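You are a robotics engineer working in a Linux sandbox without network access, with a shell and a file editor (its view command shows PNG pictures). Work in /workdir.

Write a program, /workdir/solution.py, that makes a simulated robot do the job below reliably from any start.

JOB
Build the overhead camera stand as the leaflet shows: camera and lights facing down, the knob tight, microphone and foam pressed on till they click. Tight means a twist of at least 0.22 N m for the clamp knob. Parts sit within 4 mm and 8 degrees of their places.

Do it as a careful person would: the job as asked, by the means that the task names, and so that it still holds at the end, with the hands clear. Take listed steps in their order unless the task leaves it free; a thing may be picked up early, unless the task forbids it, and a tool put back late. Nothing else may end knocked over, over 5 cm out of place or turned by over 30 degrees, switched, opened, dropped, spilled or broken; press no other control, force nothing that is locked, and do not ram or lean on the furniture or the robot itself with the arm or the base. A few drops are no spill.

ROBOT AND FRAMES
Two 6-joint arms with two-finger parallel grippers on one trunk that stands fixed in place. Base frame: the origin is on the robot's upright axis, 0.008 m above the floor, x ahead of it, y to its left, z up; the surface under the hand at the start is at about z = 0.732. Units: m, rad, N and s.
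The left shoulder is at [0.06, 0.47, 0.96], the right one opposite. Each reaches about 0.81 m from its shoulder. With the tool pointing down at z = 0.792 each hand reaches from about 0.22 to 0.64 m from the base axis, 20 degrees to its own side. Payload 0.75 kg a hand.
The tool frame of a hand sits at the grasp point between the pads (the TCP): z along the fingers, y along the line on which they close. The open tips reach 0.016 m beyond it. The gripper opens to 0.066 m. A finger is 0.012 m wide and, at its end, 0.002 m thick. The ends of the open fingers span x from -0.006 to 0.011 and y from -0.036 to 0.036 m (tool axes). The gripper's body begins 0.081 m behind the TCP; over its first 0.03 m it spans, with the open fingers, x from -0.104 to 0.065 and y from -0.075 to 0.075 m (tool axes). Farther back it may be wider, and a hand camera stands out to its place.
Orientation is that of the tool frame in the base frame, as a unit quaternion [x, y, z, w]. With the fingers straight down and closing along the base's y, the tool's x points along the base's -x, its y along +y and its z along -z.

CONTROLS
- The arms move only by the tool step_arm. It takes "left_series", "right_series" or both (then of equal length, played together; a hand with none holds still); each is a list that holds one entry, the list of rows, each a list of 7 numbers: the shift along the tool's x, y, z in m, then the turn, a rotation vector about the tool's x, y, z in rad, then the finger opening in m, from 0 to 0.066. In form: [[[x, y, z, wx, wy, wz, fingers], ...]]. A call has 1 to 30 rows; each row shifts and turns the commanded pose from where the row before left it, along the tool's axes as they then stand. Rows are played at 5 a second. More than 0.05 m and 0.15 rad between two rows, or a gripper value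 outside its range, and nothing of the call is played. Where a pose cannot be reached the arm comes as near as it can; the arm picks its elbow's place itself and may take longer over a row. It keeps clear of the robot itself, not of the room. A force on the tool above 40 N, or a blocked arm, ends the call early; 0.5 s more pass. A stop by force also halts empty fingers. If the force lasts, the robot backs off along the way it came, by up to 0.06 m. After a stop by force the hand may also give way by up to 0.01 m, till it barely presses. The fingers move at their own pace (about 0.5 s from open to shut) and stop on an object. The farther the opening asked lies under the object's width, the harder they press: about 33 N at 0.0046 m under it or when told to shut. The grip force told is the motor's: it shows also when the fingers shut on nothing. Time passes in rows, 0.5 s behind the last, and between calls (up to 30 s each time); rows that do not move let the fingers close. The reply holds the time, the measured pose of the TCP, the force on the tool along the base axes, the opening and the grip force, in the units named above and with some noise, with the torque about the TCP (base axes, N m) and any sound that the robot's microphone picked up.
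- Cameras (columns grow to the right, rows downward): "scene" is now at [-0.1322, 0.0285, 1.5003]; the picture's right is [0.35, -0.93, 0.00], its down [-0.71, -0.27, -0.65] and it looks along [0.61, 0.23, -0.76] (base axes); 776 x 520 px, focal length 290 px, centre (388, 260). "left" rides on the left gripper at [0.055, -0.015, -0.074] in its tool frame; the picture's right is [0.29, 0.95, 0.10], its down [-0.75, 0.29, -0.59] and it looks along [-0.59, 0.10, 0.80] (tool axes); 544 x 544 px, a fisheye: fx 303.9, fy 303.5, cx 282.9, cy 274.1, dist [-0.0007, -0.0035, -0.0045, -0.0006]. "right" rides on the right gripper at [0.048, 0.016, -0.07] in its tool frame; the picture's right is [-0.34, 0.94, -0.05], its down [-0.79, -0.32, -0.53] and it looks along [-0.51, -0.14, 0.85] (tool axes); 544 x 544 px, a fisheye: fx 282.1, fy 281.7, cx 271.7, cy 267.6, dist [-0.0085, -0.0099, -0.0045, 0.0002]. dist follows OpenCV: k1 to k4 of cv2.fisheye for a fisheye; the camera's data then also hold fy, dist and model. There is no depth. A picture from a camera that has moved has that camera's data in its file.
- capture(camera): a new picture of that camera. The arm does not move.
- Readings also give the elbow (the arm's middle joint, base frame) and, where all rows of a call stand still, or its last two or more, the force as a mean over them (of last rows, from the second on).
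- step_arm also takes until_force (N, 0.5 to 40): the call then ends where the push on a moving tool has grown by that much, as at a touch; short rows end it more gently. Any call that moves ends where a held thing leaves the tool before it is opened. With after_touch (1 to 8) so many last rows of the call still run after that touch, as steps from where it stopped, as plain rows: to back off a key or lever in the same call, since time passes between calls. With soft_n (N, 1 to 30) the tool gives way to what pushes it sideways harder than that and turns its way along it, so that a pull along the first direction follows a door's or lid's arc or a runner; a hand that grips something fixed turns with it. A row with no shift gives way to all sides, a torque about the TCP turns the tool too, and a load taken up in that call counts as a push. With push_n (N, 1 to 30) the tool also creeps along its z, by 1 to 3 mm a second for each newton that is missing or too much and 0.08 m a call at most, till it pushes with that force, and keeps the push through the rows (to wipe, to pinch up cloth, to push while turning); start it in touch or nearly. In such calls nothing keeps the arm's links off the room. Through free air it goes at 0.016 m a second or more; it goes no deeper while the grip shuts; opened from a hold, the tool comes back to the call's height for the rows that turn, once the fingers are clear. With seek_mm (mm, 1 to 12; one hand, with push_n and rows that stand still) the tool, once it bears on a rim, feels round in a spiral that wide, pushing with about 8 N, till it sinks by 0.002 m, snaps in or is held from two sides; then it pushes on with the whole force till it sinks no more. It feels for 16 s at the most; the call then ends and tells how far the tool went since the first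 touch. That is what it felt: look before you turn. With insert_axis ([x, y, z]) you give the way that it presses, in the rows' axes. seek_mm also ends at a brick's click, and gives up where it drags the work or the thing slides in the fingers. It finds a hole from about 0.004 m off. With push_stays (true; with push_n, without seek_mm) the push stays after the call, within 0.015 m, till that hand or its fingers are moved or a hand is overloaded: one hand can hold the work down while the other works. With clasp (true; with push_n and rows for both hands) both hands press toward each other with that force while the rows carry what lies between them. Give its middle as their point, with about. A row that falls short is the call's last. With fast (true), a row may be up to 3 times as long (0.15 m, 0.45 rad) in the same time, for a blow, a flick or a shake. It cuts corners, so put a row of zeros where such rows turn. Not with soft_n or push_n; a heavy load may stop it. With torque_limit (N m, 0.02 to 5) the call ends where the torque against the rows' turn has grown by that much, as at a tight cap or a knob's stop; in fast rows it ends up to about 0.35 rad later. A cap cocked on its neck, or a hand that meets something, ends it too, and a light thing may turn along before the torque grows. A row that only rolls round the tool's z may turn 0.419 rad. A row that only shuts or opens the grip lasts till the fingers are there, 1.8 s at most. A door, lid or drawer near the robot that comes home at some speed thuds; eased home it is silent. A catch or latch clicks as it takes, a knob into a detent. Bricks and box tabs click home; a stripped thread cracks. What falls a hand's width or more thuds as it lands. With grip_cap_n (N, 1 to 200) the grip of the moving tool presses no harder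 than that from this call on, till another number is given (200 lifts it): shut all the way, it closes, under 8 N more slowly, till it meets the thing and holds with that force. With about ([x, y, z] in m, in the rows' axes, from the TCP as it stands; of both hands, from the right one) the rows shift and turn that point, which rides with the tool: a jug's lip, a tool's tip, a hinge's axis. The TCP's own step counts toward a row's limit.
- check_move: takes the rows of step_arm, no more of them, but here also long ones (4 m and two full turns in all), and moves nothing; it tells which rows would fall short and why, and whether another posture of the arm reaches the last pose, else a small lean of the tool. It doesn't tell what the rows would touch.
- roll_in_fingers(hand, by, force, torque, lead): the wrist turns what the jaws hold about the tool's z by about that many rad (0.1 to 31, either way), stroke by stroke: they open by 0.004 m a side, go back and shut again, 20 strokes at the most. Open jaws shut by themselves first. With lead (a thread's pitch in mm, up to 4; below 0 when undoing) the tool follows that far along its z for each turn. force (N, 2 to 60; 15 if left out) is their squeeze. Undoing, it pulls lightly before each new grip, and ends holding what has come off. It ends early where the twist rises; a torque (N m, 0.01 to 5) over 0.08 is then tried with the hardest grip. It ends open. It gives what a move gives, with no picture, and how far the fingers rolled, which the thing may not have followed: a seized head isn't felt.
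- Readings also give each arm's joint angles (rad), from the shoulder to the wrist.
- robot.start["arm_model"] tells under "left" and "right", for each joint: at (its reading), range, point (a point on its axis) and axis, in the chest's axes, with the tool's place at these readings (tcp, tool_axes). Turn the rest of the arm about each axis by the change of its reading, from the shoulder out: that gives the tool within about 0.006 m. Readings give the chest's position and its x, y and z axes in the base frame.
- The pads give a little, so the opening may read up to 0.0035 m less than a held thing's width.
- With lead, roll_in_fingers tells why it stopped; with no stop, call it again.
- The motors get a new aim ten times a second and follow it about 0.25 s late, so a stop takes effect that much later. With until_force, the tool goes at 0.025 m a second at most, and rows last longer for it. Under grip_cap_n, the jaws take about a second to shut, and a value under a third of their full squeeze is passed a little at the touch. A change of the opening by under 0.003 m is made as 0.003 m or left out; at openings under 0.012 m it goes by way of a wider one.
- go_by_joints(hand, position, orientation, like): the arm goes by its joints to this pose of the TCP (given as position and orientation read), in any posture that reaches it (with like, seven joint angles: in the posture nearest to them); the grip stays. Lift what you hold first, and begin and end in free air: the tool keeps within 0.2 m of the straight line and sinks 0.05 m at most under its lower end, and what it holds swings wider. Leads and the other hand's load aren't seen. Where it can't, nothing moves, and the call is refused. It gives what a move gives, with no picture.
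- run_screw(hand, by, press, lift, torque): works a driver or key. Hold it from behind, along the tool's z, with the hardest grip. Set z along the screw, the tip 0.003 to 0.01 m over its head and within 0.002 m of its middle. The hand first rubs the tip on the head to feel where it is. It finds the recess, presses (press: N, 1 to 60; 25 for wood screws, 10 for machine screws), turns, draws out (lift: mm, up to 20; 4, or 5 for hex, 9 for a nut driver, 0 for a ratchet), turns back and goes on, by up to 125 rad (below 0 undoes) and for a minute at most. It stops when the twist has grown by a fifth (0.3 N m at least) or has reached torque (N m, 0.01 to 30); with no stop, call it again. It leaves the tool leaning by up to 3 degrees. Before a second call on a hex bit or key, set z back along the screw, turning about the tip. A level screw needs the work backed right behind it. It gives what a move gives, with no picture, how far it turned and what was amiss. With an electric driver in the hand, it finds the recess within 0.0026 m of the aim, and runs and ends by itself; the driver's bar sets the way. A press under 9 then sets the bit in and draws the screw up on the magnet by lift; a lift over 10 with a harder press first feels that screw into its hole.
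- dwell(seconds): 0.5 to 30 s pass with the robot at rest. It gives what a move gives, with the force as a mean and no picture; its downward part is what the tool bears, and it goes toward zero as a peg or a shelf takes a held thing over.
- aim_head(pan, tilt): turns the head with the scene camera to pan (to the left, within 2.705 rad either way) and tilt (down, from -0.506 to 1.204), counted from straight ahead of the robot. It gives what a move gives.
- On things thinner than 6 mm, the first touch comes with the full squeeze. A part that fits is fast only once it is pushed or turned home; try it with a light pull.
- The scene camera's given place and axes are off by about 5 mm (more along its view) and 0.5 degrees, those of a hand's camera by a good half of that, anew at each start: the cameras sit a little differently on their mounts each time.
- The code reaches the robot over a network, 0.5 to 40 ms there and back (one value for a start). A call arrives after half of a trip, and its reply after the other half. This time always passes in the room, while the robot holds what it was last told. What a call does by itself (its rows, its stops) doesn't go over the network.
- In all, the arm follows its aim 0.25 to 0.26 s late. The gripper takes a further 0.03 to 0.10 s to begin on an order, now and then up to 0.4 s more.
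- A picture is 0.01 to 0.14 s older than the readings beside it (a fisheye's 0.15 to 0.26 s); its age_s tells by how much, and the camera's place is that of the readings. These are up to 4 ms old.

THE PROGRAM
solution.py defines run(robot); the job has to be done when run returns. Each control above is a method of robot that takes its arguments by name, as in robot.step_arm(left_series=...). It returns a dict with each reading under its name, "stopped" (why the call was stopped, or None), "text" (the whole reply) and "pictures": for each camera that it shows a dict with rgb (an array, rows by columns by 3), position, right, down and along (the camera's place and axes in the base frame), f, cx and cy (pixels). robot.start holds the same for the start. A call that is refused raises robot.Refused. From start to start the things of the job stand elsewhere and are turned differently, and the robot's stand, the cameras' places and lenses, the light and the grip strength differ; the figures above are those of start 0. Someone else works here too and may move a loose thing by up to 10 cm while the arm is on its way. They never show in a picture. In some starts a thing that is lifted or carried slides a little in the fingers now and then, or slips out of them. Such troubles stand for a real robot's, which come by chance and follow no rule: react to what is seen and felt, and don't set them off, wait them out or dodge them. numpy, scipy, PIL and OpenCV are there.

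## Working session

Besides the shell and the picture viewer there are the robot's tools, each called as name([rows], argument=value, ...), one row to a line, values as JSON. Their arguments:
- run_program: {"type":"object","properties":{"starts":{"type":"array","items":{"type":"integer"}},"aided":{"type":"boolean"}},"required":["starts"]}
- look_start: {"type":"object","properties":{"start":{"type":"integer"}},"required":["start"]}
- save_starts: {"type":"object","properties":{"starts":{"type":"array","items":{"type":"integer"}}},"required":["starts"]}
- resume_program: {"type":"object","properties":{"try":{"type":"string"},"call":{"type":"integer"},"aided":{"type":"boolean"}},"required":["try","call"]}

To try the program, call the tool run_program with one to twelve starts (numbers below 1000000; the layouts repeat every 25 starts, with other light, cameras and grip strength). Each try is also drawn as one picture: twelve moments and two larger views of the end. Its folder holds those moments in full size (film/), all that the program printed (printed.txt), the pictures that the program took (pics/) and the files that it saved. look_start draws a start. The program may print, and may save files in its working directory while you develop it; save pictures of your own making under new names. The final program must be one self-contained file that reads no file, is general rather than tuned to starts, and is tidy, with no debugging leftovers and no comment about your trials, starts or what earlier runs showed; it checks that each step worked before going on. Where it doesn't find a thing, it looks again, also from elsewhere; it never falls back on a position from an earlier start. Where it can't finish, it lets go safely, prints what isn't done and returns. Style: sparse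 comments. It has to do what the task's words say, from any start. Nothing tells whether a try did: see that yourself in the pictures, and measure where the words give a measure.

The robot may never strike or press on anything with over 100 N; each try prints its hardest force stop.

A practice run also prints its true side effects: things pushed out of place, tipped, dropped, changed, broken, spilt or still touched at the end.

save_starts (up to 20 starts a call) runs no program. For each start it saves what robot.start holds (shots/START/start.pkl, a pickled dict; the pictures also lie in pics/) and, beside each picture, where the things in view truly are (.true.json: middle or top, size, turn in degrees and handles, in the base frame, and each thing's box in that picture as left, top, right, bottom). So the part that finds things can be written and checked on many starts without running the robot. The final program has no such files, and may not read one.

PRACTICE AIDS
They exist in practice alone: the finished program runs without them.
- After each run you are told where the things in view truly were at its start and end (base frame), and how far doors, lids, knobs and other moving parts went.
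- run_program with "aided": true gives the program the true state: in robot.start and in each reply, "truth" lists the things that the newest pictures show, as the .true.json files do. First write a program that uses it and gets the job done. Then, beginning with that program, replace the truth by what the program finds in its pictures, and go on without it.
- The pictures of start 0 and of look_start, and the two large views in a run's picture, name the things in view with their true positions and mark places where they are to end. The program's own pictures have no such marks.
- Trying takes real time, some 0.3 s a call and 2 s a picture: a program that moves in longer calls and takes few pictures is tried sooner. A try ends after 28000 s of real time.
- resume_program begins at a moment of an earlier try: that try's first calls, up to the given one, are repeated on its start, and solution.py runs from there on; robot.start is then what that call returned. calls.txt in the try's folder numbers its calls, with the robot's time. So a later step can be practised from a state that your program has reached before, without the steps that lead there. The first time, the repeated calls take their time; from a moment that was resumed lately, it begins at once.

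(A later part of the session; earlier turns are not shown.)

View /workdir/tmp/a.png

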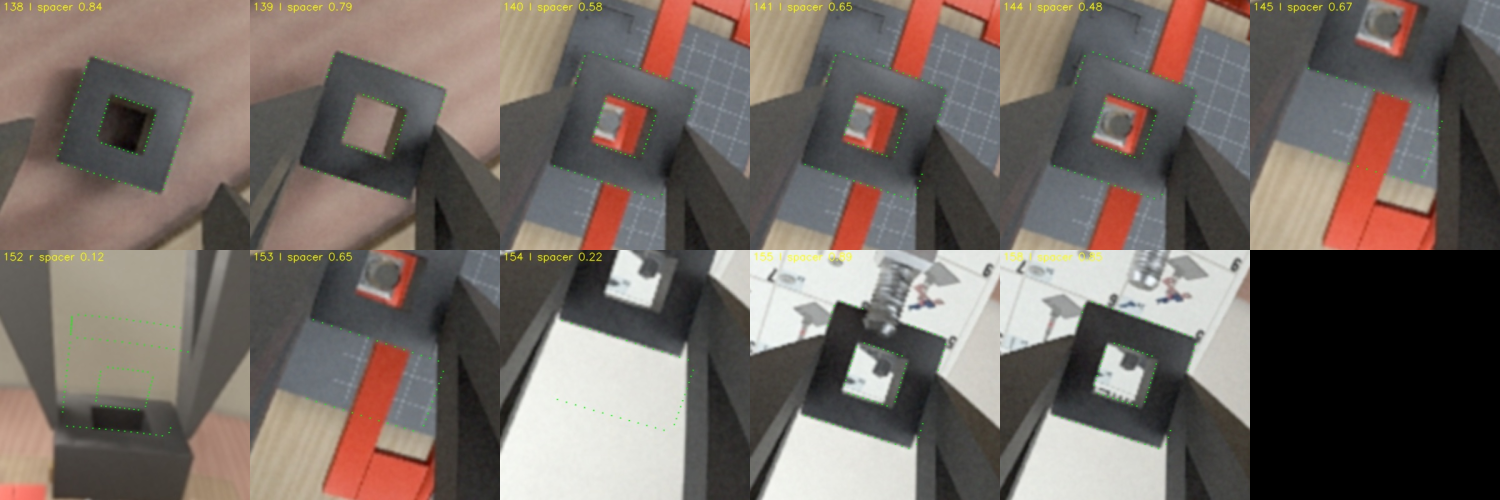

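```bash
cd /workdir && ls && wc -l src/*.py && cat mk.sh && cat src/j_build.py
```

```text
__pycache__
dev
mk.sh
pics
runs
shots
solution.py
src
start0
tmp
   120 src/a_geom.py
   140 src/b_shape.py
   235 src/c_parts.py
   179 src/d_view.py
   217 src/e_arm.py
   226 src/f_world.py
   131 src/g_space.py
   145 src/h_plan.py
   289 src/i_find.py
   469 src/j_build.py
  2151 total
#!/bin/bash
cd /workdir; cat src/[a-z]_*.py dev/dbg.py "$@" > solution.py; python3 -m py_compile solution.py


# ---------------------------------------------------------------- handling parts

class Handler(Scout):
    """Plans the grasps for a part, picks it up, keeps an eye on it and puts it down."""

    def carrier(self, thing):
        return self.things[thing.kind.seat[0]]

    def seat(self, thing):
        return self.carrier(thing).pose @ pose(p=np.array(thing.kind.seat[1:]) * self.world.scale * MM)

    def misfit(self, thing):
        """How far a part is beside its seat, above it and turned against it."""
        D = inv(self.seat(thing)) @ thing.pose @ thing.twins
        turns = norm(rotvec(D[:, :3, :3]), axis=1) if thing.kind.keyed else angle(D[:, :3, 2], Z)
        D = D[turns.argmin()]
        return norm(D[:2, 3]), D[2, 3], turns.min()

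    def engaged(self, thing):
        """How far the part has to rise to be clear of its seat."""
        aside, above, _ = self.misfit(thing)
        return max(0, thing.kind.heights[0] * self.world.scale - above) if aside < 0.015 and above > -0.01 else 0

    def goals(self, thing):
        rise, _, drop = thing.kind.heights * self.world.scale
        return [Place(thing, self.seat(thing) @ S, rise, drop) for S in spins(24)[:4 if thing.kind.sides == 6 else 1]]

    def stops(self, thing, rests):
        """Free places on the base and the board where a part can be put down and gripped anew."""
        space, places = Space(self.world, self.arms[0], [thing], alone=True), []
        on_base = np.array([(x, y, 12) for x in (-60, 0, 60) for y in (-75, -120)]) * self.world.scale * MM
        on_board = [(x, y, 0) for x in np.arange(-0.3, 0.31, 0.02) for y in np.linspace(-0.115, 0.115, 11)]
        spots = np.vstack([apply(self.base.pose, on_base), apply(self.board.pose, on_board)])
        spots = spots[space.clearance(spots[:, None] + 0.025 * Z, 0) > 0.022]
        costs = (4 * norm(spots[:, :2] - [0.38, 0], axis=1) - 12 * space.clearance(spots[:, None] + 0.06 * Z, 0)
                 - 8 * space.clearance(spots[:, None] + 0.15 * Z, 0) + 1.5)
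        corners = load_balls(thing, np.eye(4))[:, :3]
        for R in rests:
            count = 1 if abs(R[2, 2]) > 0.99 and not thing.kind.sides else 9
            for T in thing.around(np.zeros(3), spins(count)[:, :3, :3] @ R):
                T = moved(T, spots - apply(T, thing.shape.points)[:, 2].min() * Z)
                outline = apply(T, corners[::1 + len(corners) // 60])
                outline[..., 2] = spots[:, 2:] + 0.012
                open_costs = np.where(space.clearance(outline, 0) > 0.0105, costs, np.inf)
                for _ in range(4 if count > 1 else 16):
                    i = open_costs.argmin()
                    if np.isfinite(open_costs[i]):
                        places.append(Place(thing, T[i], cost=costs[i]))
                    open_costs[norm(spots - spots[i], axis=1) < (0.12 if count > 1 else 0.055)] = np.inf
        return places

    def plan(self, thing):
        """The stances that bring a part from where it is to its seat, if there are any."""
        def uprightness(R):
            return (R @ thing.twins[:, :3, :3])[:, 2, 2].max()

        rests, stops = sorted(thing.rests, key=lambda R: -round(uprightness(R), 1)), []
        rests = rests[:1] + [R for R in rests[1:] if uprightness(R) > -0.5 and uprightness(thing.pose[:3, :3]) < 0.8]
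        for rough, enough in ((False, 14), (False, 30), (True, np.inf)):
            planner = Planner(self.world, thing, self.goals(thing), stops, self.engaged(thing), rough)
            if planner.solve() < enough:
                break
            stops = stops or self.stops(thing, rests)
        log("plan", thing.name, [(s.arm.name, s.T[:3, 3], "lean %.0f" % (angle((s.T @ s.grasp.T)[:3, 2], -Z) / DEG), "w %.0f" % (s.grasp.width / MM), round(float(s.cost), 1)) for s in planner.stances])
        return planner.stances

    def examine(self, thing):
        """Makes sure from close by how a loose part lies, and looks for it again if it is gone."""
        distance = 0.14 + 0.7 * thing.shape.radius
        for elevation, side in ((65, 0.7), (45, -0.7), (75, -0.7), (50, 0.7)):
            if not self.find([thing]):
                break
            view = self.look(thing.middle, distance, elevation=elevation * DEG)
            self.scan(view, thing)
            if self.recognise(view, thing, thing.middle, 0.025, [thing.pose]):
                bearing = heading(thing.middle - view.pose[:3, 3]) + side
                view = self.look(thing.middle, distance, elevation=(110 - elevation) * DEG, bearing=bearing)
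                self.scan(view, thing)
                if self.track(view, thing) is not False:
                    return True
            self.world.forget(thing)
            self.scan(view)
        return False

    def approach(self, stance, T):
        self.park(self.other(stance.arm))
        self.go(stance.arm, stance.arm.joints(T, stance.q), spread=False)

    def pick(self, thing, stance):
        world, arm, grasp = self.world, stance.arm, stance.grasp

        def aim(back):
            return thing.pose @ thing.twins[stance.twin] @ grasp.T @ pose(p=-back * Z)

        thing.tried.append(grasp.T)
        arm.set_fingers(stance.opening)
        self.approach(stance, aim(2.2 * stance.hover))
        seen = []
        for back in (stance.hover, 0):
            world.loosen(thing, doubt_of(1.5 * MM, 0.015))
            seen.append(self.track(world.capture(arm), thing))
            if seen[-1] is False and not any(seen):
                raise Trouble(f"the {thing.name} isn't where it was")
            arm.glide(aim(back))
        if arm.force[2] > 9:
            raise Trouble(f"the fingers met something at the {thing.name}")
        arm.settle(aim(0), PINCH, 0.7 * MM, MM, 0.015, 4)
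        log_arm(arm, "at part", arm.error(aim(0), PINCH) * 1000)
        arm.set_fingers(0)
        log_arm(arm, "closed", grasp.width * 1000)
        if not (0.3 if thing.name == "foam" or not grasp.firm else 0.78) * grasp.width < arm.width < grasp.width + 3 * MM:
            raise Trouble(f"the fingers didn't close well on the {thing.name}")
        thing.trail.append(np.r_[thing.middle[:2], world.table_height + 0.02])
        world.put(thing, thing.pose, doubt_of(1.5 * MM, 0.03), arm)
        arm.grasp = grasp
        self.lift(thing, stance.hover)
        self.check_hold(thing)
        log("   in hand vs plan", gap(inv(thing.twins[stance.twin] @ grasp.T), thing.local) * 1000)

    def lift(self, thing, height):
        arm, engaged = thing.parent, self.engaged(thing)
        arm.glide(moved(arm.pose, (engaged + height) * (self.seat(thing)[:3, 2] if engaged else Z)), free=not engaged)

    def check_hold(self, thing):
        """Sights a part in the fingers, where it may have slid or turned, and returns the view."""
        world, arm = self.world, thing.parent
        if arm.width < 2 * MM:
            raise Trouble(f"the {thing.name} slipped out")
        view = world.capture(arm)
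        world.loosen(thing, doubt_of(0.6 * MM, 0.015), apply(inv(thing.local), PINCH))
        swings = np.r_[0, np.linspace(-1.6, 1.6, 16)]
        self.track(view, thing, [turned(thing.pose, rot(a * arm.pose[:3, 1]), arm.pinch) for a in swings])
        return view

    def lower(self, thing, aim, goal, stride, force=5):
        """Lowers a held part step by step, and tells whether it got down to the goal before it bore on something."""
        arm, wanted = thing.parent, np.inf
        while (height := -arm.error(aim(0), thing.local[:3, 3])[2]) > goal:
            if height > wanted and (arm.force[2] > force or height - wanted > (1.5 + force) * MM):
                return False
            wanted = wanted - 2.5 * MM if height > wanted + 3 * MM else min(wanted - 2 * MM, max(height - stride, goal - MM))
            arm.glide(aim(wanted), 0.03, free=False)
            log_arm(arm, "h %.1f" % (wanted / MM), arm.error(aim(wanted), thing.local[:3, 3]) * 1000)
        return True

    def release(self, thing, stance, T, parent=None):
        arm = stance.arm
        arm.relax()
        self.world.put(thing, T, doubt_of(1.5 * MM, 0.025), parent)
        arm.set_fingers(stance.opening)
        arm.glide(arm.pose @ pose(p=-2.2 * stance.hover * Z))

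    def set_down(self, thing, stance):
        def aim(height):
            return moved(stance.T, height * Z) @ inv(thing.local)

        self.approach(stance, aim(stance.hover))
        self.scan(self.check_hold(thing))
        self.keep_to(stance, aim(stance.hover))
        self.lower(thing, aim, -1.5 * MM, 8 * MM, 3.5)
        self.release(thing, stance, thing.pose)

    def keep_to(self, stance, T):
        """Goes to an aim that was corrected by sight, unless it has changed too much for the plan to hold."""
        error = stance.arm.error(T, PINCH)
        if norm(error[:3]) > 0.03 or norm(error[3:]) > 0.15:
            raise Trouble(f"the {stance.arm.held.name} or its place has shifted")
        stance.arm.glide(T)

    def put_aside(self, thing):
        """Puts a held part down wherever it can be done."""
        thing.parent.grasp.firm = True
        for rests in (thing.rests, [(DOWN @ thing.local)[:3, :3]]):
            planner = Planner(self.world, thing, self.stops(thing, rests))
            if planner.solve() < np.inf:
                return self.set_down(thing, planner.stances[0])
        raise Trouble(f"there is no room to put the {thing.name} down")

    def recover(self):
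        """Brings the hands into free air after a mishap, and finds out what they still hold."""
        for arm in self.arms:
            thing, arm.intent = arm.held, []
            with contextlib.suppress(Trouble):
                arm.resync()
                if thing and arm.width > 2 * MM:
                    if self.engaged(thing) or Space(self.world, arm).around_arm(arm.q) < 8 * MM:
                        self.lift(thing, 0.012)
                    self.check_hold(thing)
                    continue
                if thing:
                    self.world.forget(thing)
                if not arm.opening:
                    arm.set_fingers(arm.width + 0.01)
                if Space(self.world, arm).around_arm(arm.q) < 8 * MM:
                    arm.glide(arm.pose @ pose(p=-0.025 * Z))


# ---------------------------------------------------------------- building

STEPS = [["post"], ["yoke"], ["spacer"], ["boom"], ["washer"], ["knob"],
         ["battery", "first light", "second light", "weight", "camera"], ["microphone"], ["foam"]]
PROBES = np.vstack([np.zeros((3, 3)), 0.7 * spins(6)[[0, 2, 4, 1, 3, 5], :3, 0], 1.4 * spins(12)[1::2, :3, 0]]) * MM
THREAD = 1.25 * MM / (2 * np.pi)
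TIGHT = 0.4


class Builder(Handler):
    def __init__(self, robot):
        super().__init__(robot)
        self.knob, self.done, self.clicked = self.things["knob"], [], []

    def stand(self):
        return [thing for thing in self.world.things if thing.known and thing.rides_on(self.base)]

    def unsettle(self):
        """Allows for what a touch may have done to the stand."""
        self.world.loosen(self.base, doubt_of([MM, MM, 0], [0, 0, 0.008]))
        for thing in self.stand()[1:]:
            self.world.loosen(thing, doubt_of(0.15 * MM, [0.003, 0.003, 0.012]), np.zeros(3))

    def sight_stand(self, view, leave_out=None):
        return any([self.track(view, thing) for thing in self.stand() if thing is not leave_out])

    def find_stand(self):
        for distance in (0.26, 0.36):
            view = self.look(self.base.middle, distance, elevation=45 * DEG)
            if self.recognise(view, self.base, self.base.middle, 0.11, [self.base.pose], 0.5):
                return

    def seated(self, thing):
        aside, above, askew = self.misfit(thing)
        log("  misfit", thing.name, "%.1f %.1f %.1f" % (aside / MM, above / MM, askew / DEG))
        return aside < 3 * MM and -4 * MM < above < (10 if thing is self.knob else 2.6) * MM and askew < 6.5 * DEG

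    def inspect(self, thing, cameras=()):
        """Looks at a part from two sides, and tells whether it sits in its place."""
        def views():
            yield from map(self.world.capture, cameras)
            for arm, elevation in zip(self.arms * 2, (35, 35, 65, 65)):
                with contextlib.suppress(Trouble):
                    yield self.look(thing.middle, 0.14 + 0.5 * thing.shape.radius, [arm], elevation=elevation * DEG)

        heights, seen = np.arange(0, thing.kind.heights[0] + 0.01, 0.012), 0
        for view in views():
            self.unsettle()
            self.sight_stand(view, thing)
            seen += bool(self.track(view, thing, [thing.pose, *moved(self.seat(thing), heights[:, None] * Z)]))
            if seen > 1 and self.seated(thing):
                return True
        if not seen:
            self.world.forget(thing)
        return seen and self.seated(thing)

    def insert(self, thing, stance):
        """Sights a held part over its seat with both hands' cameras, feels it in, lets go and checks it."""
        world, arm, cameras = self.world, stance.arm, [stance.arm]
        rise, mouth, drop = thing.kind.heights * world.scale
        spin, aside = inv(self.seat(thing)) @ stance.place.T, np.zeros(3)
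        world.put(thing, thing.pose @ inv(thing.twins[stance.twin]), doubt_of(MM, 0.02), arm)

        def aim(height):
            return self.seat(thing) @ pose(p=aside + height * Z) @ spin @ inv(thing.local)

        def sight():
            self.unsettle()
            seen = self.sight_stand(self.check_hold(thing))
            for view in map(world.capture, cameras[1:]):
                seen |= self.sight_stand(view)
                self.track(view, thing)
            if not seen:
                self.find_stand()
                raise Trouble("the stand isn't where it was")

        self.approach(stance, aim(rise + stance.hover))
        sight()
        self.keep_to(stance, aim(rise + 8 * MM))
        arm.intent = [arm.joints(T, arm.q) for T in (aim(rise / 2), aim(0), aim(0) @ pose(p=-0.045 * Z))]
        with contextlib.suppress(Trouble):
            self.position(self.other(arm), apply(self.seat(thing), mouth * Z), 0.13, elevation=25 * DEG)
            cameras.append(self.other(arm))
        arm.intent, arm.sounds = [], ""
        for level in sorted({rise, mouth}, reverse=True):
            for aside[:] in PROBES:
                arm.glide(aim(level + 4 * MM))
                sight()
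                self.keep_to(stance, aim(level + 2.5 * MM))
                arm.settle(aim(level + 2 * MM), thing.local[:3, 3], (0.35 if level == mouth else 1) * MM, 1.5 * MM, 0.01)
                log_arm(arm, "over %.1f" % (level / MM), aside * 1000, arm.error(aim(level + 2 * MM), thing.local[:3, 3]) * 1000)
                if self.lower(thing, aim, level - 2.7 * MM, 4 * MM, 8 if thing.kind.clicks or thing is self.knob else 5):
                    self.sight_stand(self.check_hold(thing))
                    beside, above, askew = self.misfit(thing)
                    log("   entered %.1f %.1f %.1f" % (beside / MM, above / MM, askew / DEG))
                    if above < level - 2 * MM and beside < 3 * MM and askew < 6 * DEG:
                        break
                arm.glide(moved(arm.pose, 6 * MM * Z), free=False)
            else:
                raise Trouble(f"the {thing.name} doesn't go in")
        self.lower(thing, aim, drop + 2 * MM, 12 * MM, 7)
        self.lower(thing, aim, drop - 0.7 * MM, 3 * MM, 3.5)
        if thing.kind.clicks:
            self.press(thing)
        rest = self.misfit(thing)[1] if thing is self.knob else 0
        self.release(thing, stance, self.seat(thing) @ spin @ pose(p=rest * Z), self.carrier(thing))
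        return self.inspect(thing, cameras)

    def press(self, thing):
        """Presses a held part home, harder and harder till it clicks."""
        arm = thing.parent
        for force in range(6, 40, 4):
            if "snap" in arm.sounds or "click" in arm.sounds:
                self.clicked.append(thing)
                break
            if arm.force[2] < 31:
                arm.push(thing.middle, -force * self.seat(thing)[:3, 2])
                log_arm(arm, "press %d" % force, np.array(self.misfit(thing)) * 1000)

    def mount(self, thing):
        """Brings a part to its seat, and starts over from wherever a mishap leaves it."""
        reason = "it didn't stay in its place"
        for _ in range(12):
            log_checkpoint(self, thing.name)
            try:
                if thing.parent not in self.arms:
                    if not (thing.known and thing.parent) and not self.examine(thing):
                        reason = "it can't be found"
                        break
                    stances = self.plan(thing)
                    if not stances:
                        raise Trouble("no grasp brings it to its place")
                    self.pick(thing, stances[0])
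                stances = self.plan(thing)
                if not stances:
                    self.put_aside(thing)
                elif len(stances) > 1:
                    self.set_down(thing, stances[0])
                elif self.insert(thing, stances[0]) and (thing in self.clicked or not thing.kind.clicks):
                    return
            except Trouble as trouble:
                reason = str(trouble)
                log("TROUBLE", reason)
                self.recover()
                if thing.known and thing.rides_on(self.base) and self.inspect(thing) and not thing.kind.clicks:
                    return
        raise Trouble(f"the {thing.name} isn't mounted: {reason}")

    def plan_strokes(self):
        """The arm, grasp and headings with which the knob turns the farthest in one go."""
        best, centre = (0, None), pose(p=self.knob.pose[:3, 3])
        for arm, lean in itertools.product(self.arms, np.arange(-60, 61, 10) * DEG):
            grasp = pose(p=14 * MM * self.world.scale * Z) @ turn(1, lean) @ DOWN @ pose(p=-PINCH)
            yaws = np.arange(6.3, -6.3, -0.1)
            tools = centre @ turn(2, yaws) @ grasp
            q = arm.postures(moved(tools, 0.012 * Z))[:, 0]
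            good = (strain(q) < 4) & (Space(self.world, arm, [self.knob], alone=True).around_hand(tools, WIDEST) > 3 * MM)
            good[1:] &= abs(np.diff(q, axis=0)).max(1) < 0.25
            for run in np.split(np.arange(len(yaws)), np.flatnonzero(~good)):
                if len(run) > 5 and (worth := len(run) / (1 + 0.4 * strain(q[run[1:]]).mean() + abs(lean))) > best[0]:
                    best = worth, (arm, grasp, yaws[run[1:]], q[run[1:]])
        if not best[0]:
            raise Trouble("no hand can turn the knob")
        log("strokes", best[1][0].name, angle(best[1][1][:3, 2], -Z) / DEG, len(best[1][2]))
        return best[1]

    def stroke(self, arm, grasp, yaws, twists):
        """Grips the knob, turns it through the headings and tells whether it has come tight."""
        world, knob, post = self.world, self.knob, self.carrier(self.knob)

        def aim(yaw, height=0.0):
            return pose(swing(Z, post.pose[:3, 2]), knob.pose[:3, 3] + height * Z) @ turn(2, yaw) @ grasp

        view = world.capture(arm)
        self.unsettle()
        self.sight_stand(view, knob)
        if not self.track(view, knob, knob.pose @ spins(24)[:4]) or not self.seated(knob):
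            raise Trouble("the knob isn't where it was")
        arm.glide(aim(yaws[0]))
        arm.settle(aim(yaws[0]), PINCH, 0.7 * MM, 1.5 * MM, 0.015, 3)
        arm.set_fingers(0)
        log_arm(arm, "knob", arm.error(aim(yaws[0]), PINCH) * 1000)
        if not 0.024 < arm.width < 0.037:
            raise Trouble("the fingers didn't close well on the knob")
        at, rises = 0, [0]
        while at < len(yaws) - 1 and not (tight := rises[-1] > TIGHT or min(rises[-5:]) > 0.7 * TIGHT):
            at = min(at + (1 if rises[-1] > 0.15 else 4), len(yaws) - 1)
            arm.glide(aim(yaws[at], (yaws[at] - yaws[0]) * THREAD - 2 * MM), 0.06, free=False)
            twists.append((arm.torque + np.cross(arm.pose[:3, 3] - knob.middle, arm.force))[2])
            rises.append(twists[-1] - np.median(twists))
        log("   twists", np.median(twists), (np.array(rises) * 100).astype(int).tolist(), "F", arm.force * 1.0)
        arm.relax()
        arm.set_fingers(WIDEST)
        swept = yaws[at] - yaws[0]
        world.put(knob, knob.pose @ moved(turn(2, swept), swept * THREAD * Z), doubt_of(0.6 * MM, [0.01, 0.01, 0.1]), post)
        arm.glide(aim(yaws[at], 0.012))
        if not tight:
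            arm.travel(arm.postures(aim(yaws[at::-1], 0.012))[::-1][::5][::-1, 0])
        return tight

    def tighten(self):
        reason, twists = "it keeps turning", [0.07] * 5
        for _ in range(4):
            log_checkpoint(self, "tighten")
            try:
                arm, grasp, yaws, q = self.plan_strokes()
                self.park(self.other(arm))
                arm.set_fingers(WIDEST)
                self.go(arm, q[0])
                for _ in range(int(62 / np.ptp(yaws)) + 1):
                    if self.stroke(arm, grasp, yaws, twists):
                        if self.inspect(self.knob, [arm]) and self.misfit(self.knob)[1] < 3 * MM:
                            return
                        raise Trouble("it sticks before it is down")
            except Trouble as trouble:
                reason = str(trouble)
                log("TROUBLE", reason)
                self.recover()
                if not (self.knob.known and self.inspect(self.knob)):
                    self.mount(self.knob)
        raise Trouble(f"the knob isn't tight: {reason}")

    def review(self):
        """Looks over the parts that merely lie in their seats, and marks those as undone that have left them."""
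        self.park(*self.arms)
        for arm in self.arms:
            with contextlib.suppress(Trouble):
                self.position(arm, self.things["yoke"].middle, 0.22, elevation=35 * DEG)
        for name in self.done[self.done.index("knob") + 1:]:
            if not (self.things[name].known and self.inspect(self.things[name], self.arms)):
                self.done.remove(name)

    def build(self):
        """Takes the leaflet's steps in their order."""
        sought = self.parts
        for steps in (STEPS[:-2], STEPS):
            for _ in range(3):
                pending = [self.things[name] for step in steps for name in step if name not in self.done]
                for thing in pending:
                    self.find(sought)
                    sought = [part for part in sought if part.known]
                    if not (thing.known and thing.rides_on(self.base) and self.seated(thing) and thing is self.knob): self.mount(thing)
                    if thing is self.knob:
                        self.tighten()
                    self.done.append(thing.name)
                if pending:
                    self.review()
            if len(self.done) < sum(map(len, steps)):
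                raise Trouble("parts keep leaving their seats")

    def withdraw(self):
        for arm in self.arms * 2:
            try:
                if arm.held:
                    self.put_aside(arm.held)
                self.park(arm)
            except Trouble:
                self.recover()


def run(robot):
    builder = Builder(robot)
    try:
        builder.prepare()
        builder.build()
    except Trouble as trouble:
        print(f"Stopped: {trouble}.")
    builder.withdraw()
    left = [name for step in STEPS for name in step if name not in builder.done]
    print("Not done: " + ", ".join(left) + "." if left else "The stand is built.")
```

```bash
cd /workdir && cat src/i_find.py
```

```text
# ---------------------------------------------------------------- finding things

CELL, ABOVE_TABLE = 0.003, 0.018
CHART = np.stack(np.meshgrid(np.arange(0.17, 0.9, CELL), np.arange(-0.72, 0.72, CELL), 0), -1)[:, :, 0]


def chart_of(world, view, floors=()):
    """The view's colours as seen from above, without the known things; the last layer is what isn't bare table."""
    P = apply(inv(view.pose), CHART.reshape(-1, 3) + (world.table_height + ABOVE_TABLE) * Z).reshape(CHART.shape)
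    uv = view.project(P)
    seen = view.inside(uv) & (P[..., 2] > 0)
    chart = np.dstack([view.sample(uv, tint.copy(), cv2.INTER_LINEAR) * seen for tint in np.moveaxis(view.tints, 2, 0)])
    world.obscure(view, None)
    view.blockers += placed(floors, inv(view.pose))
    covered = np.zeros(seen.shape, np.uint8)
    covered[::2, ::2] = cv2.dilate(chart.max(2), np.ones((3, 3)))[::2, ::2] > 0.15
    covered[covered > 0] = np.concatenate([hidden(view.blockers, np.zeros(3), some, 1.5 * MM)
                                           for some in np.array_split(P[covered > 0], 30)])
    chart *= 1 - cv2.dilate(covered, np.ones((3, 3)))[..., None]
    return np.dstack([chart, chart.sum(2).clip(0, 1) + 0.6 * ~seen]).astype(np.float32)


def hints(world, chart, thing, most=3):
    """Places where the chart has a patch of the thing's colours and size, the likeliest first."""
    shape, R = thing.shape, thing.rests[0]
    layers = [chart[..., colour].copy() for colour in thing.kind.colours]
    half = int(shape.radius / CELL) + 5
    best = np.zeros(chart.shape[:2], np.float32)
    for S in spins(24 if shape.radius > 0.05 else 3):
        figure = np.zeros((2 * half + 1,) * 2, np.float32)
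        for piece in shape.corners:
            outline = ((piece - shape.middle) @ (S[:2, :3] @ R).T / CELL + half).round().astype(np.int32)
            cv2.fillConvexPoly(figure, cv2.convexHull(outline), 1)
        rim = cv2.dilate(figure, np.ones((11, 11))) - cv2.dilate(figure, np.ones((5, 5)))
        shares = np.array([cv2.filter2D(layer, -1, figure / figure.sum()) for layer in layers])
        around = cv2.filter2D(0.7 * sum(layers) + 0.8 * chart[..., -1], -1, rim / rim.sum())
        best = np.maximum(best, np.minimum(shares.sum(0), 0.2 + 4 * shares.min(0)) - around)
    found = []
    while len(found) < most and best.max() > 0.12:
        row, column = divmod(best.argmax(), best.shape[1])
        found.append((best.max(), CHART[row, column] + (world.table_height + ABOVE_TABLE) * Z))
        cv2.circle(best, (int(column), int(row)), half - 3, 0, -1)
    return found


def lying(thing, point):
    """The ways in which a thing may lie around a point."""
    count = 60 if thing.shape.radius > 0.05 else 24
    for R in thing.rests:
        alike = (thing.kind.sides or count) if abs(R[2, 2]) > 0.999 else 1
        yield from thing.around(point, spins(count)[:count // alike, :3, :3] @ R)


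def search(world, view, thing, seeds, reach, doubt=doubt_of(6 * MM, 0.2)):
    """The best match near any of the seed poses, which may be off to the side by reach."""
    world.obscure(view, thing)
    shape, seeds, up = thing.shape, inv(view.pose) @ np.array(list(seeds)), view.pose[2, :3]
    pixel = norm(apply(seeds[0], shape.middle)) / view.focal[0]
    blur = 2 if shape.radius > 45 * pixel and reach > 0.01 and view.lens is not None else 1
    A = adjoint(pose(p=shape.middle))

    def slide(M):
        match = view.slide(shape, M, int(min(reach / pixel, 100)), blur)
        before, after = apply(M, shape.middle), apply(match.M, shape.middle)
        if unit(after) @ up < -0.45:
            match.M = moved(match.M, after * (before @ up / (after @ up) - 1))
        return match

    def refine(starts):
        matches = [view.fit(shape, M, M, A @ doubt @ A.T, reaches) for M in starts for reaches in ((4, 3, 2), (9, 6, 3, 2))]
        for match in matches:
            match.score *= min(1, 1.8 * match.count / (1 + len(shape.seen_from(inv(match.M)[:3, 3]))))
        return max(matches, key=lambda match: match.score)

    slid = sorted(map(slide, seeds), key=lambda match: -match.score)
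    best = refine([seeds[0]] + [match.M for match in slid[:5]])
    if 0.25 < best.score < 0.7 and doubt[3, 3] > 0.01:
        middle = apply(best.M, shape.middle)
        best = refine([best.M] + [turned(best.M, rot(0.4 * axis), middle) for axis in spins(6)[:, :3, 0]])
    return best


LEVEL = doubt_of([0.015, 0.015, 0.02], [0.002, 0.002, 0.1])
FLAT = doubt_of([2 * MM, 2 * MM, 0.2 * MM], [3e-4, 3e-4, 0.005])
PLAIN_FIRST = ("yoke", "boom", "battery", "weight", "foam", "camera", "post", "first light", "second light",
               "microphone", "spacer", "knob", "washer")


class Scout:
    """Moves the cameras about, finds the things and keeps track of them."""

    def __init__(self, robot):
        self.robot, self.arms = robot, [Arm(robot, "left", 1), Arm(robot, "right", -1)]
        self.things = {name: Thing(name, kind) for name, kind in KIT.items()}
        self.board, self.leaflet, self.base = (self.things[name] for name in ("board", "leaflet", "base"))
        self.parts = [self.things[name] for name in PLAIN_FIRST]
        self.world = World(robot, self.arms, list(self.things.values()))
        self.board_places = self.board_votes = None

    def other(self, arm):
        return self.arms[arm is self.arms[0]]

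    def go(self, arm, q, spread=True):
        space = Space(self.world, arm)
        arm.travel(space.route(q), 0.8 if arm.held else 1)
        if spread and not arm.held and arm.opening < WIDEST and space.around_hand(arm.pose, WIDEST) > 4 * MM:
            arm.set_fingers(WIDEST)

    def park(self, *arms):
        for arm in arms:
            if abs(arm.q - arm.home).max() > 0.1:
                self.go(arm, arm.home)

    def position(self, arm, point, distance, **how):
        """Brings a hand's camera to where it sees a point."""
        q = next(Space(self.world, arm).lookouts(point, distance, **how), None)
        if q is None:
            raise Trouble(f"the {arm.name} hand can't look there")
        self.go(arm, q)

    def look(self, point, distance, arms=None, **how):
        """A picture of a point by the nearest hand that can see it."""
        for arm in arms or sorted(self.arms, key=lambda arm: (bool(arm.held), -arm.side * point[1])):
            with contextlib.suppress(Trouble):
                if not self.other(arm).held:
                    self.park(self.other(arm))
                self.position(arm, point, distance, **how)
                return self.world.capture(arm)
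        raise Trouble("no hand can look there")

    def track(self, view, thing, seeds=()):
        """Refines a thing's pose, or finds it near one of the seed poses. Returns None if too little of it shows."""
        match = self.world.match(view, thing)
        good = match.count >= 10 and match.score > 0.42 and match.surprise < 60
        log_match(self.world, view, thing, match, "track", good)
        if len(seeds) and not (good and match.score > 0.64):
            rival = search(self.world, view, thing, seeds, 0.015)
            log_match(self.world, view, thing, rival, "rival", rival.score > max(0.52, good * match.score + 0.1))
            if rival.score > max(0.52, good * match.score + 0.1):
                self.adopt(view, thing, rival, thing.parent)
                return True
        if good:
            self.world.absorb(view, thing, match)
        return bool(good) if good or match.count > 0.6 * len(thing.shape.seen_from(inv(match.M)[:3, 3])) else None

    def adopt(self, view, thing, match, parent=None, doubt=doubt_of(0.01, 0.2)):
        match.M[:3, 3] *= self.world.scale / self.world.drawn_scale
        self.world.put(thing, view.pose @ match.M, doubt, parent)
        self.world.absorb(view, thing, match)

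    def recognise(self, view, thing, point, reach, seeds=(), least=0.55):
        """Tries to find the thing lying near a point."""
        world, doubt = self.world, LEVEL if thing is self.base else doubt_of(6 * MM, 0.2)
        match = search(world, view, thing, [*seeds, *lying(thing, point)], reach, doubt)
        T = view.pose @ match.M
        foot = apply(T, thing.shape.points)[:, 2].min() - world.table_height
        rivals = [other for other in self.parts if other.known and other is not thing
                  and norm(other.middle - apply(T, thing.shape.middle)) < 0.016]
        good = match.score > least and (thing is self.base or -0.012 < foot < 0.04 and all(
            other.parent is None and other.kind.draw is not thing.kind.draw and other.score < match.score for other in rivals))
        log_match(self.world, view, thing, match, "recognise foot %.0f" % (foot / MM), good)
        if good:
            thing.score = match.score
            self.adopt(view, thing, match, doubt=doubt)
            for other in rivals if thing is not self.base else ():
                world.forget(other)
        return good

    def scan(self, view, leave_out=None):
        """Takes in what a view shows, and returns leads to the missing things: strength, place and thing."""
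        world, eye, leads = self.world, view.pose[:3, 3], []
        if view.camera in self.arms:
            self.survey(view)
            for thing in [self.base, *self.parts]:
                loose = thing.known and thing.parent is None and thing is not leave_out
                if loose and norm(thing.middle - eye) < 0.27 + 1.5 * thing.shape.radius:
                    world.loosen(thing, doubt_of([0.5 * MM, 0.5 * MM, 0.1 * MM], [3e-4, 3e-4, 0.003]))
                    if self.track(view, thing) is False and thing.kind.seat:
                        world.forget(thing)
        missing = [thing for thing in self.parts if thing.local is None]
        chart = chart_of(world, view, self.base.solids) if missing else None
        for thing in missing:
            for strength, point in hints(world, chart, thing):
                strength *= self.credit(eye, point)
                if strength > 0.3 and not thing.known and norm(point - eye) < 0.3 + 2 * thing.shape.radius:
                    self.recognise(view, thing, point, 0.02)
                leads.append((strength, point, thing))
        return leads

    def credit(self, eye, point):
        """How likely a patch of colour is a missing part rather than the leaflet or the room."""
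        on_leaflet = hidden(self.leaflet.solids, eye, point[None], 0.025)[0]
        return (0.4 if on_leaflet else 1) * (0.4 if depth_in(self.board.solids, point[None])[0] < -0.09 else 1)

    def find(self, wanted):
        """Follows up the head's and the hands' leads, and combs the table, till the wanted things are known."""
        if all(thing.known for thing in wanted):
            return True
        self.park(*self.arms)
        leads = self.scan(self.world.capture(self.world.head))
        leads += [(0.7, point, thing) for thing in wanted for point in thing.trail[-2:]]
        for strength, floor, xs, ys in ((0.42, self.board, (-0.27, 0, 0.27), (0.02,)),
                                        (0.34, self.base, (-0.05, 0.05), (-0.11, -0.04)),
                                        (0.3, self.board, (-0.4, -0.14, 0.14, 0.4), (-0.13, 0.16))):
            leads += [(strength, apply(floor.pose, (x, y, 0.02 if floor is self.base else 0.01)), None) for x in xs for y in ys]
        visited = [self.base.middle + Z]
        while len(visited) < 36 and (missing := [thing for thing in wanted if not thing.known]):
            leads = [(strength, point, thing) for strength, point, thing in leads if thing in [None, *missing]
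                     and strength > 0.1 and norm(point - visited, axis=1).min() > 0.04]
            if not leads:
                break
            points = np.array([lead[1] for lead in leads])
            taken = [s for thing in self.parts if thing.known for s in thing.solids] + ROOM
            worth = np.where(depth_in(taken, points - 4 * MM * Z) > -6 * MM, 0.2, 1) * [lead[0] for lead in leads]
            visited.append(points[np.argmax(worth - 0.3 * norm((points - visited[-1])[:, :2], axis=1))])
            log("lead", visited[-1], [(round(float(l[0]), 2), l[2] and l[2].name) for l in leads if (l[1] == visited[-1]).all()])
            try:
                view = self.look(visited[-1], 0.23, elevation=65 * DEG)
            except Trouble:
                continue
            leads += self.scan(view)
            for thing in missing if len(missing) < 3 else ():
                if not thing.known:
                    self.recognise(view, thing, visited[-1], 0.06, least=0.62)
        return all(thing.known for thing in wanted)

    def calibrate(self, arm):
        """Learns the errors of an arm and its camera from the fingers and from three views of the base."""
        world, base = self.world, self.base
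        world.sight_fingers(world.capture(arm))
        outward, good = heading(base.middle - arm.shoulder[:3, 3]), 0
        for distance, elevation, side in ((0.28, 55, 0), (0.2, 40, 0.6), (0.22, 70, -0.8), (0.24, 45, -0.4), (0.3, 75, 0.4)):
            view = self.look(base.middle, distance, [arm], elevation=elevation * DEG, bearing=outward + side)
            good += self.track(view, base) or self.recognise(view, base, base.middle, 0.11, [base.pose], 0.5)
            if good == 3:
                return view.balance(view.spots(base.shape, inv(view.pose) @ base.pose)[0])
        raise Trouble(f"the {arm.name} camera doesn't show the base")

    def prepare(self):
        world, base = self.world, self.base
        for arm in self.arms:
            arm.resync()
            arm.travel([arm.home])
        for pan, tilt in ((0, 0.9), (0.2, 0.8), (-0.2, 1.0)):
            view = world.aim_head(pan, tilt)
            view.balance(view.project(apply(inv(view.pose), [(0.1, y, 0.74) for y in np.linspace(-0.3, 0.3, 25)])))
            if any(self.recognise(view, base, point + 0.025 * Z, 0.03, least=0.48)
                   for _, point in hints(world, chart_of(world, view), base, 5)):
                break
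        else:
            raise Trouble("can't find the base")
        world.put(base, base.pose, LEVEL)
        for arm in self.arms:
            world.table_height = base.pose[2, 3] - 8 * MM
            self.calibrate(arm)
        self.track(view, base)
        view.balance(view.spots(base.shape, inv(view.pose) @ base.pose)[0])
        self.furnish(view)
        log("prepared: scale", world.scale, "table", world.table_height, [a.offsets * 1000 for a in self.arms], [a.white for a in self.arms])
        self.park(*self.arms)

    def furnish(self, view):
        """Finds the leaflet and the board in the head's picture."""
        world, eye, (x, y, _) = self.world, view.pose[:3, 3], self.base.middle
        world.table_height = z = self.base.pose[2, 3] - 8 * MM * world.scale
        seeds = [moved(turn(2, yaw * DEG), [0.7, 0, z + up]) for yaw in range(-114, -65, 8) for up in (-0.03, 0, 0.03)]
        T = view.pose @ search(world, view, self.leaflet, seeds, 0.3, doubt_of(0.04, [0.003, 0.003, 0.1])).M
        self.leaflet.size = np.clip((z - eye[2]) / (T[2, 3] - eye[2]), 0.85, 1.15)
        world.redraw()
        world.put(self.leaflet, moved(T, (self.leaflet.size - 1) * (T[:3, 3] - eye)), LEVEL)
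        seeds = [moved(turn(2, yaw * DEG), [x + 0.05, y, self.base.pose[2, 3]]) for yaw in np.arange(-108, -71, 1.5)]
        self.board.local = view.pose @ search(world, view, self.board, seeds, 0.13, 16 * FLAT).M
        grid = np.array(np.meshgrid(np.arange(-18, 19, 3), np.arange(-75, 76, 3), np.linspace(-2, 2, 7))).reshape(3, -1).T
        self.board_places = self.board.pose @ moved(turn(2, grid[:, 2] * DEG), grid * [MM, MM, 0])
        self.board_votes = 30.0 * (abs(grid[:, 1]) < 10) - norm(grid, axis=1) / 10
        log_view(view, [self.board, self.leaflet, self.base], "furnish")

    def survey(self, view):
        """Adds a hand's view to the votes on where the faint board and its ribs lie."""
        world, board = self.world, self.board
        self.board_places[:, 2, 3] = self.base.pose[2, 3]
        self.board_votes += view.sweep(board.shape, self.board_places)
        M = inv(view.pose) @ self.board_places[self.board_votes.argmax()]
        world.obscure(view, board)
        board.local = view.pose @ view.fit(board.shape, M, M, FLAT, (4, 3, 2)).M
        world.table_height = self.base.pose[2, 3] - 8 * MM * world.scale
        log("    board", board.pose[:3, 3], heading(board.pose[:3, 0]) / DEG)
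```

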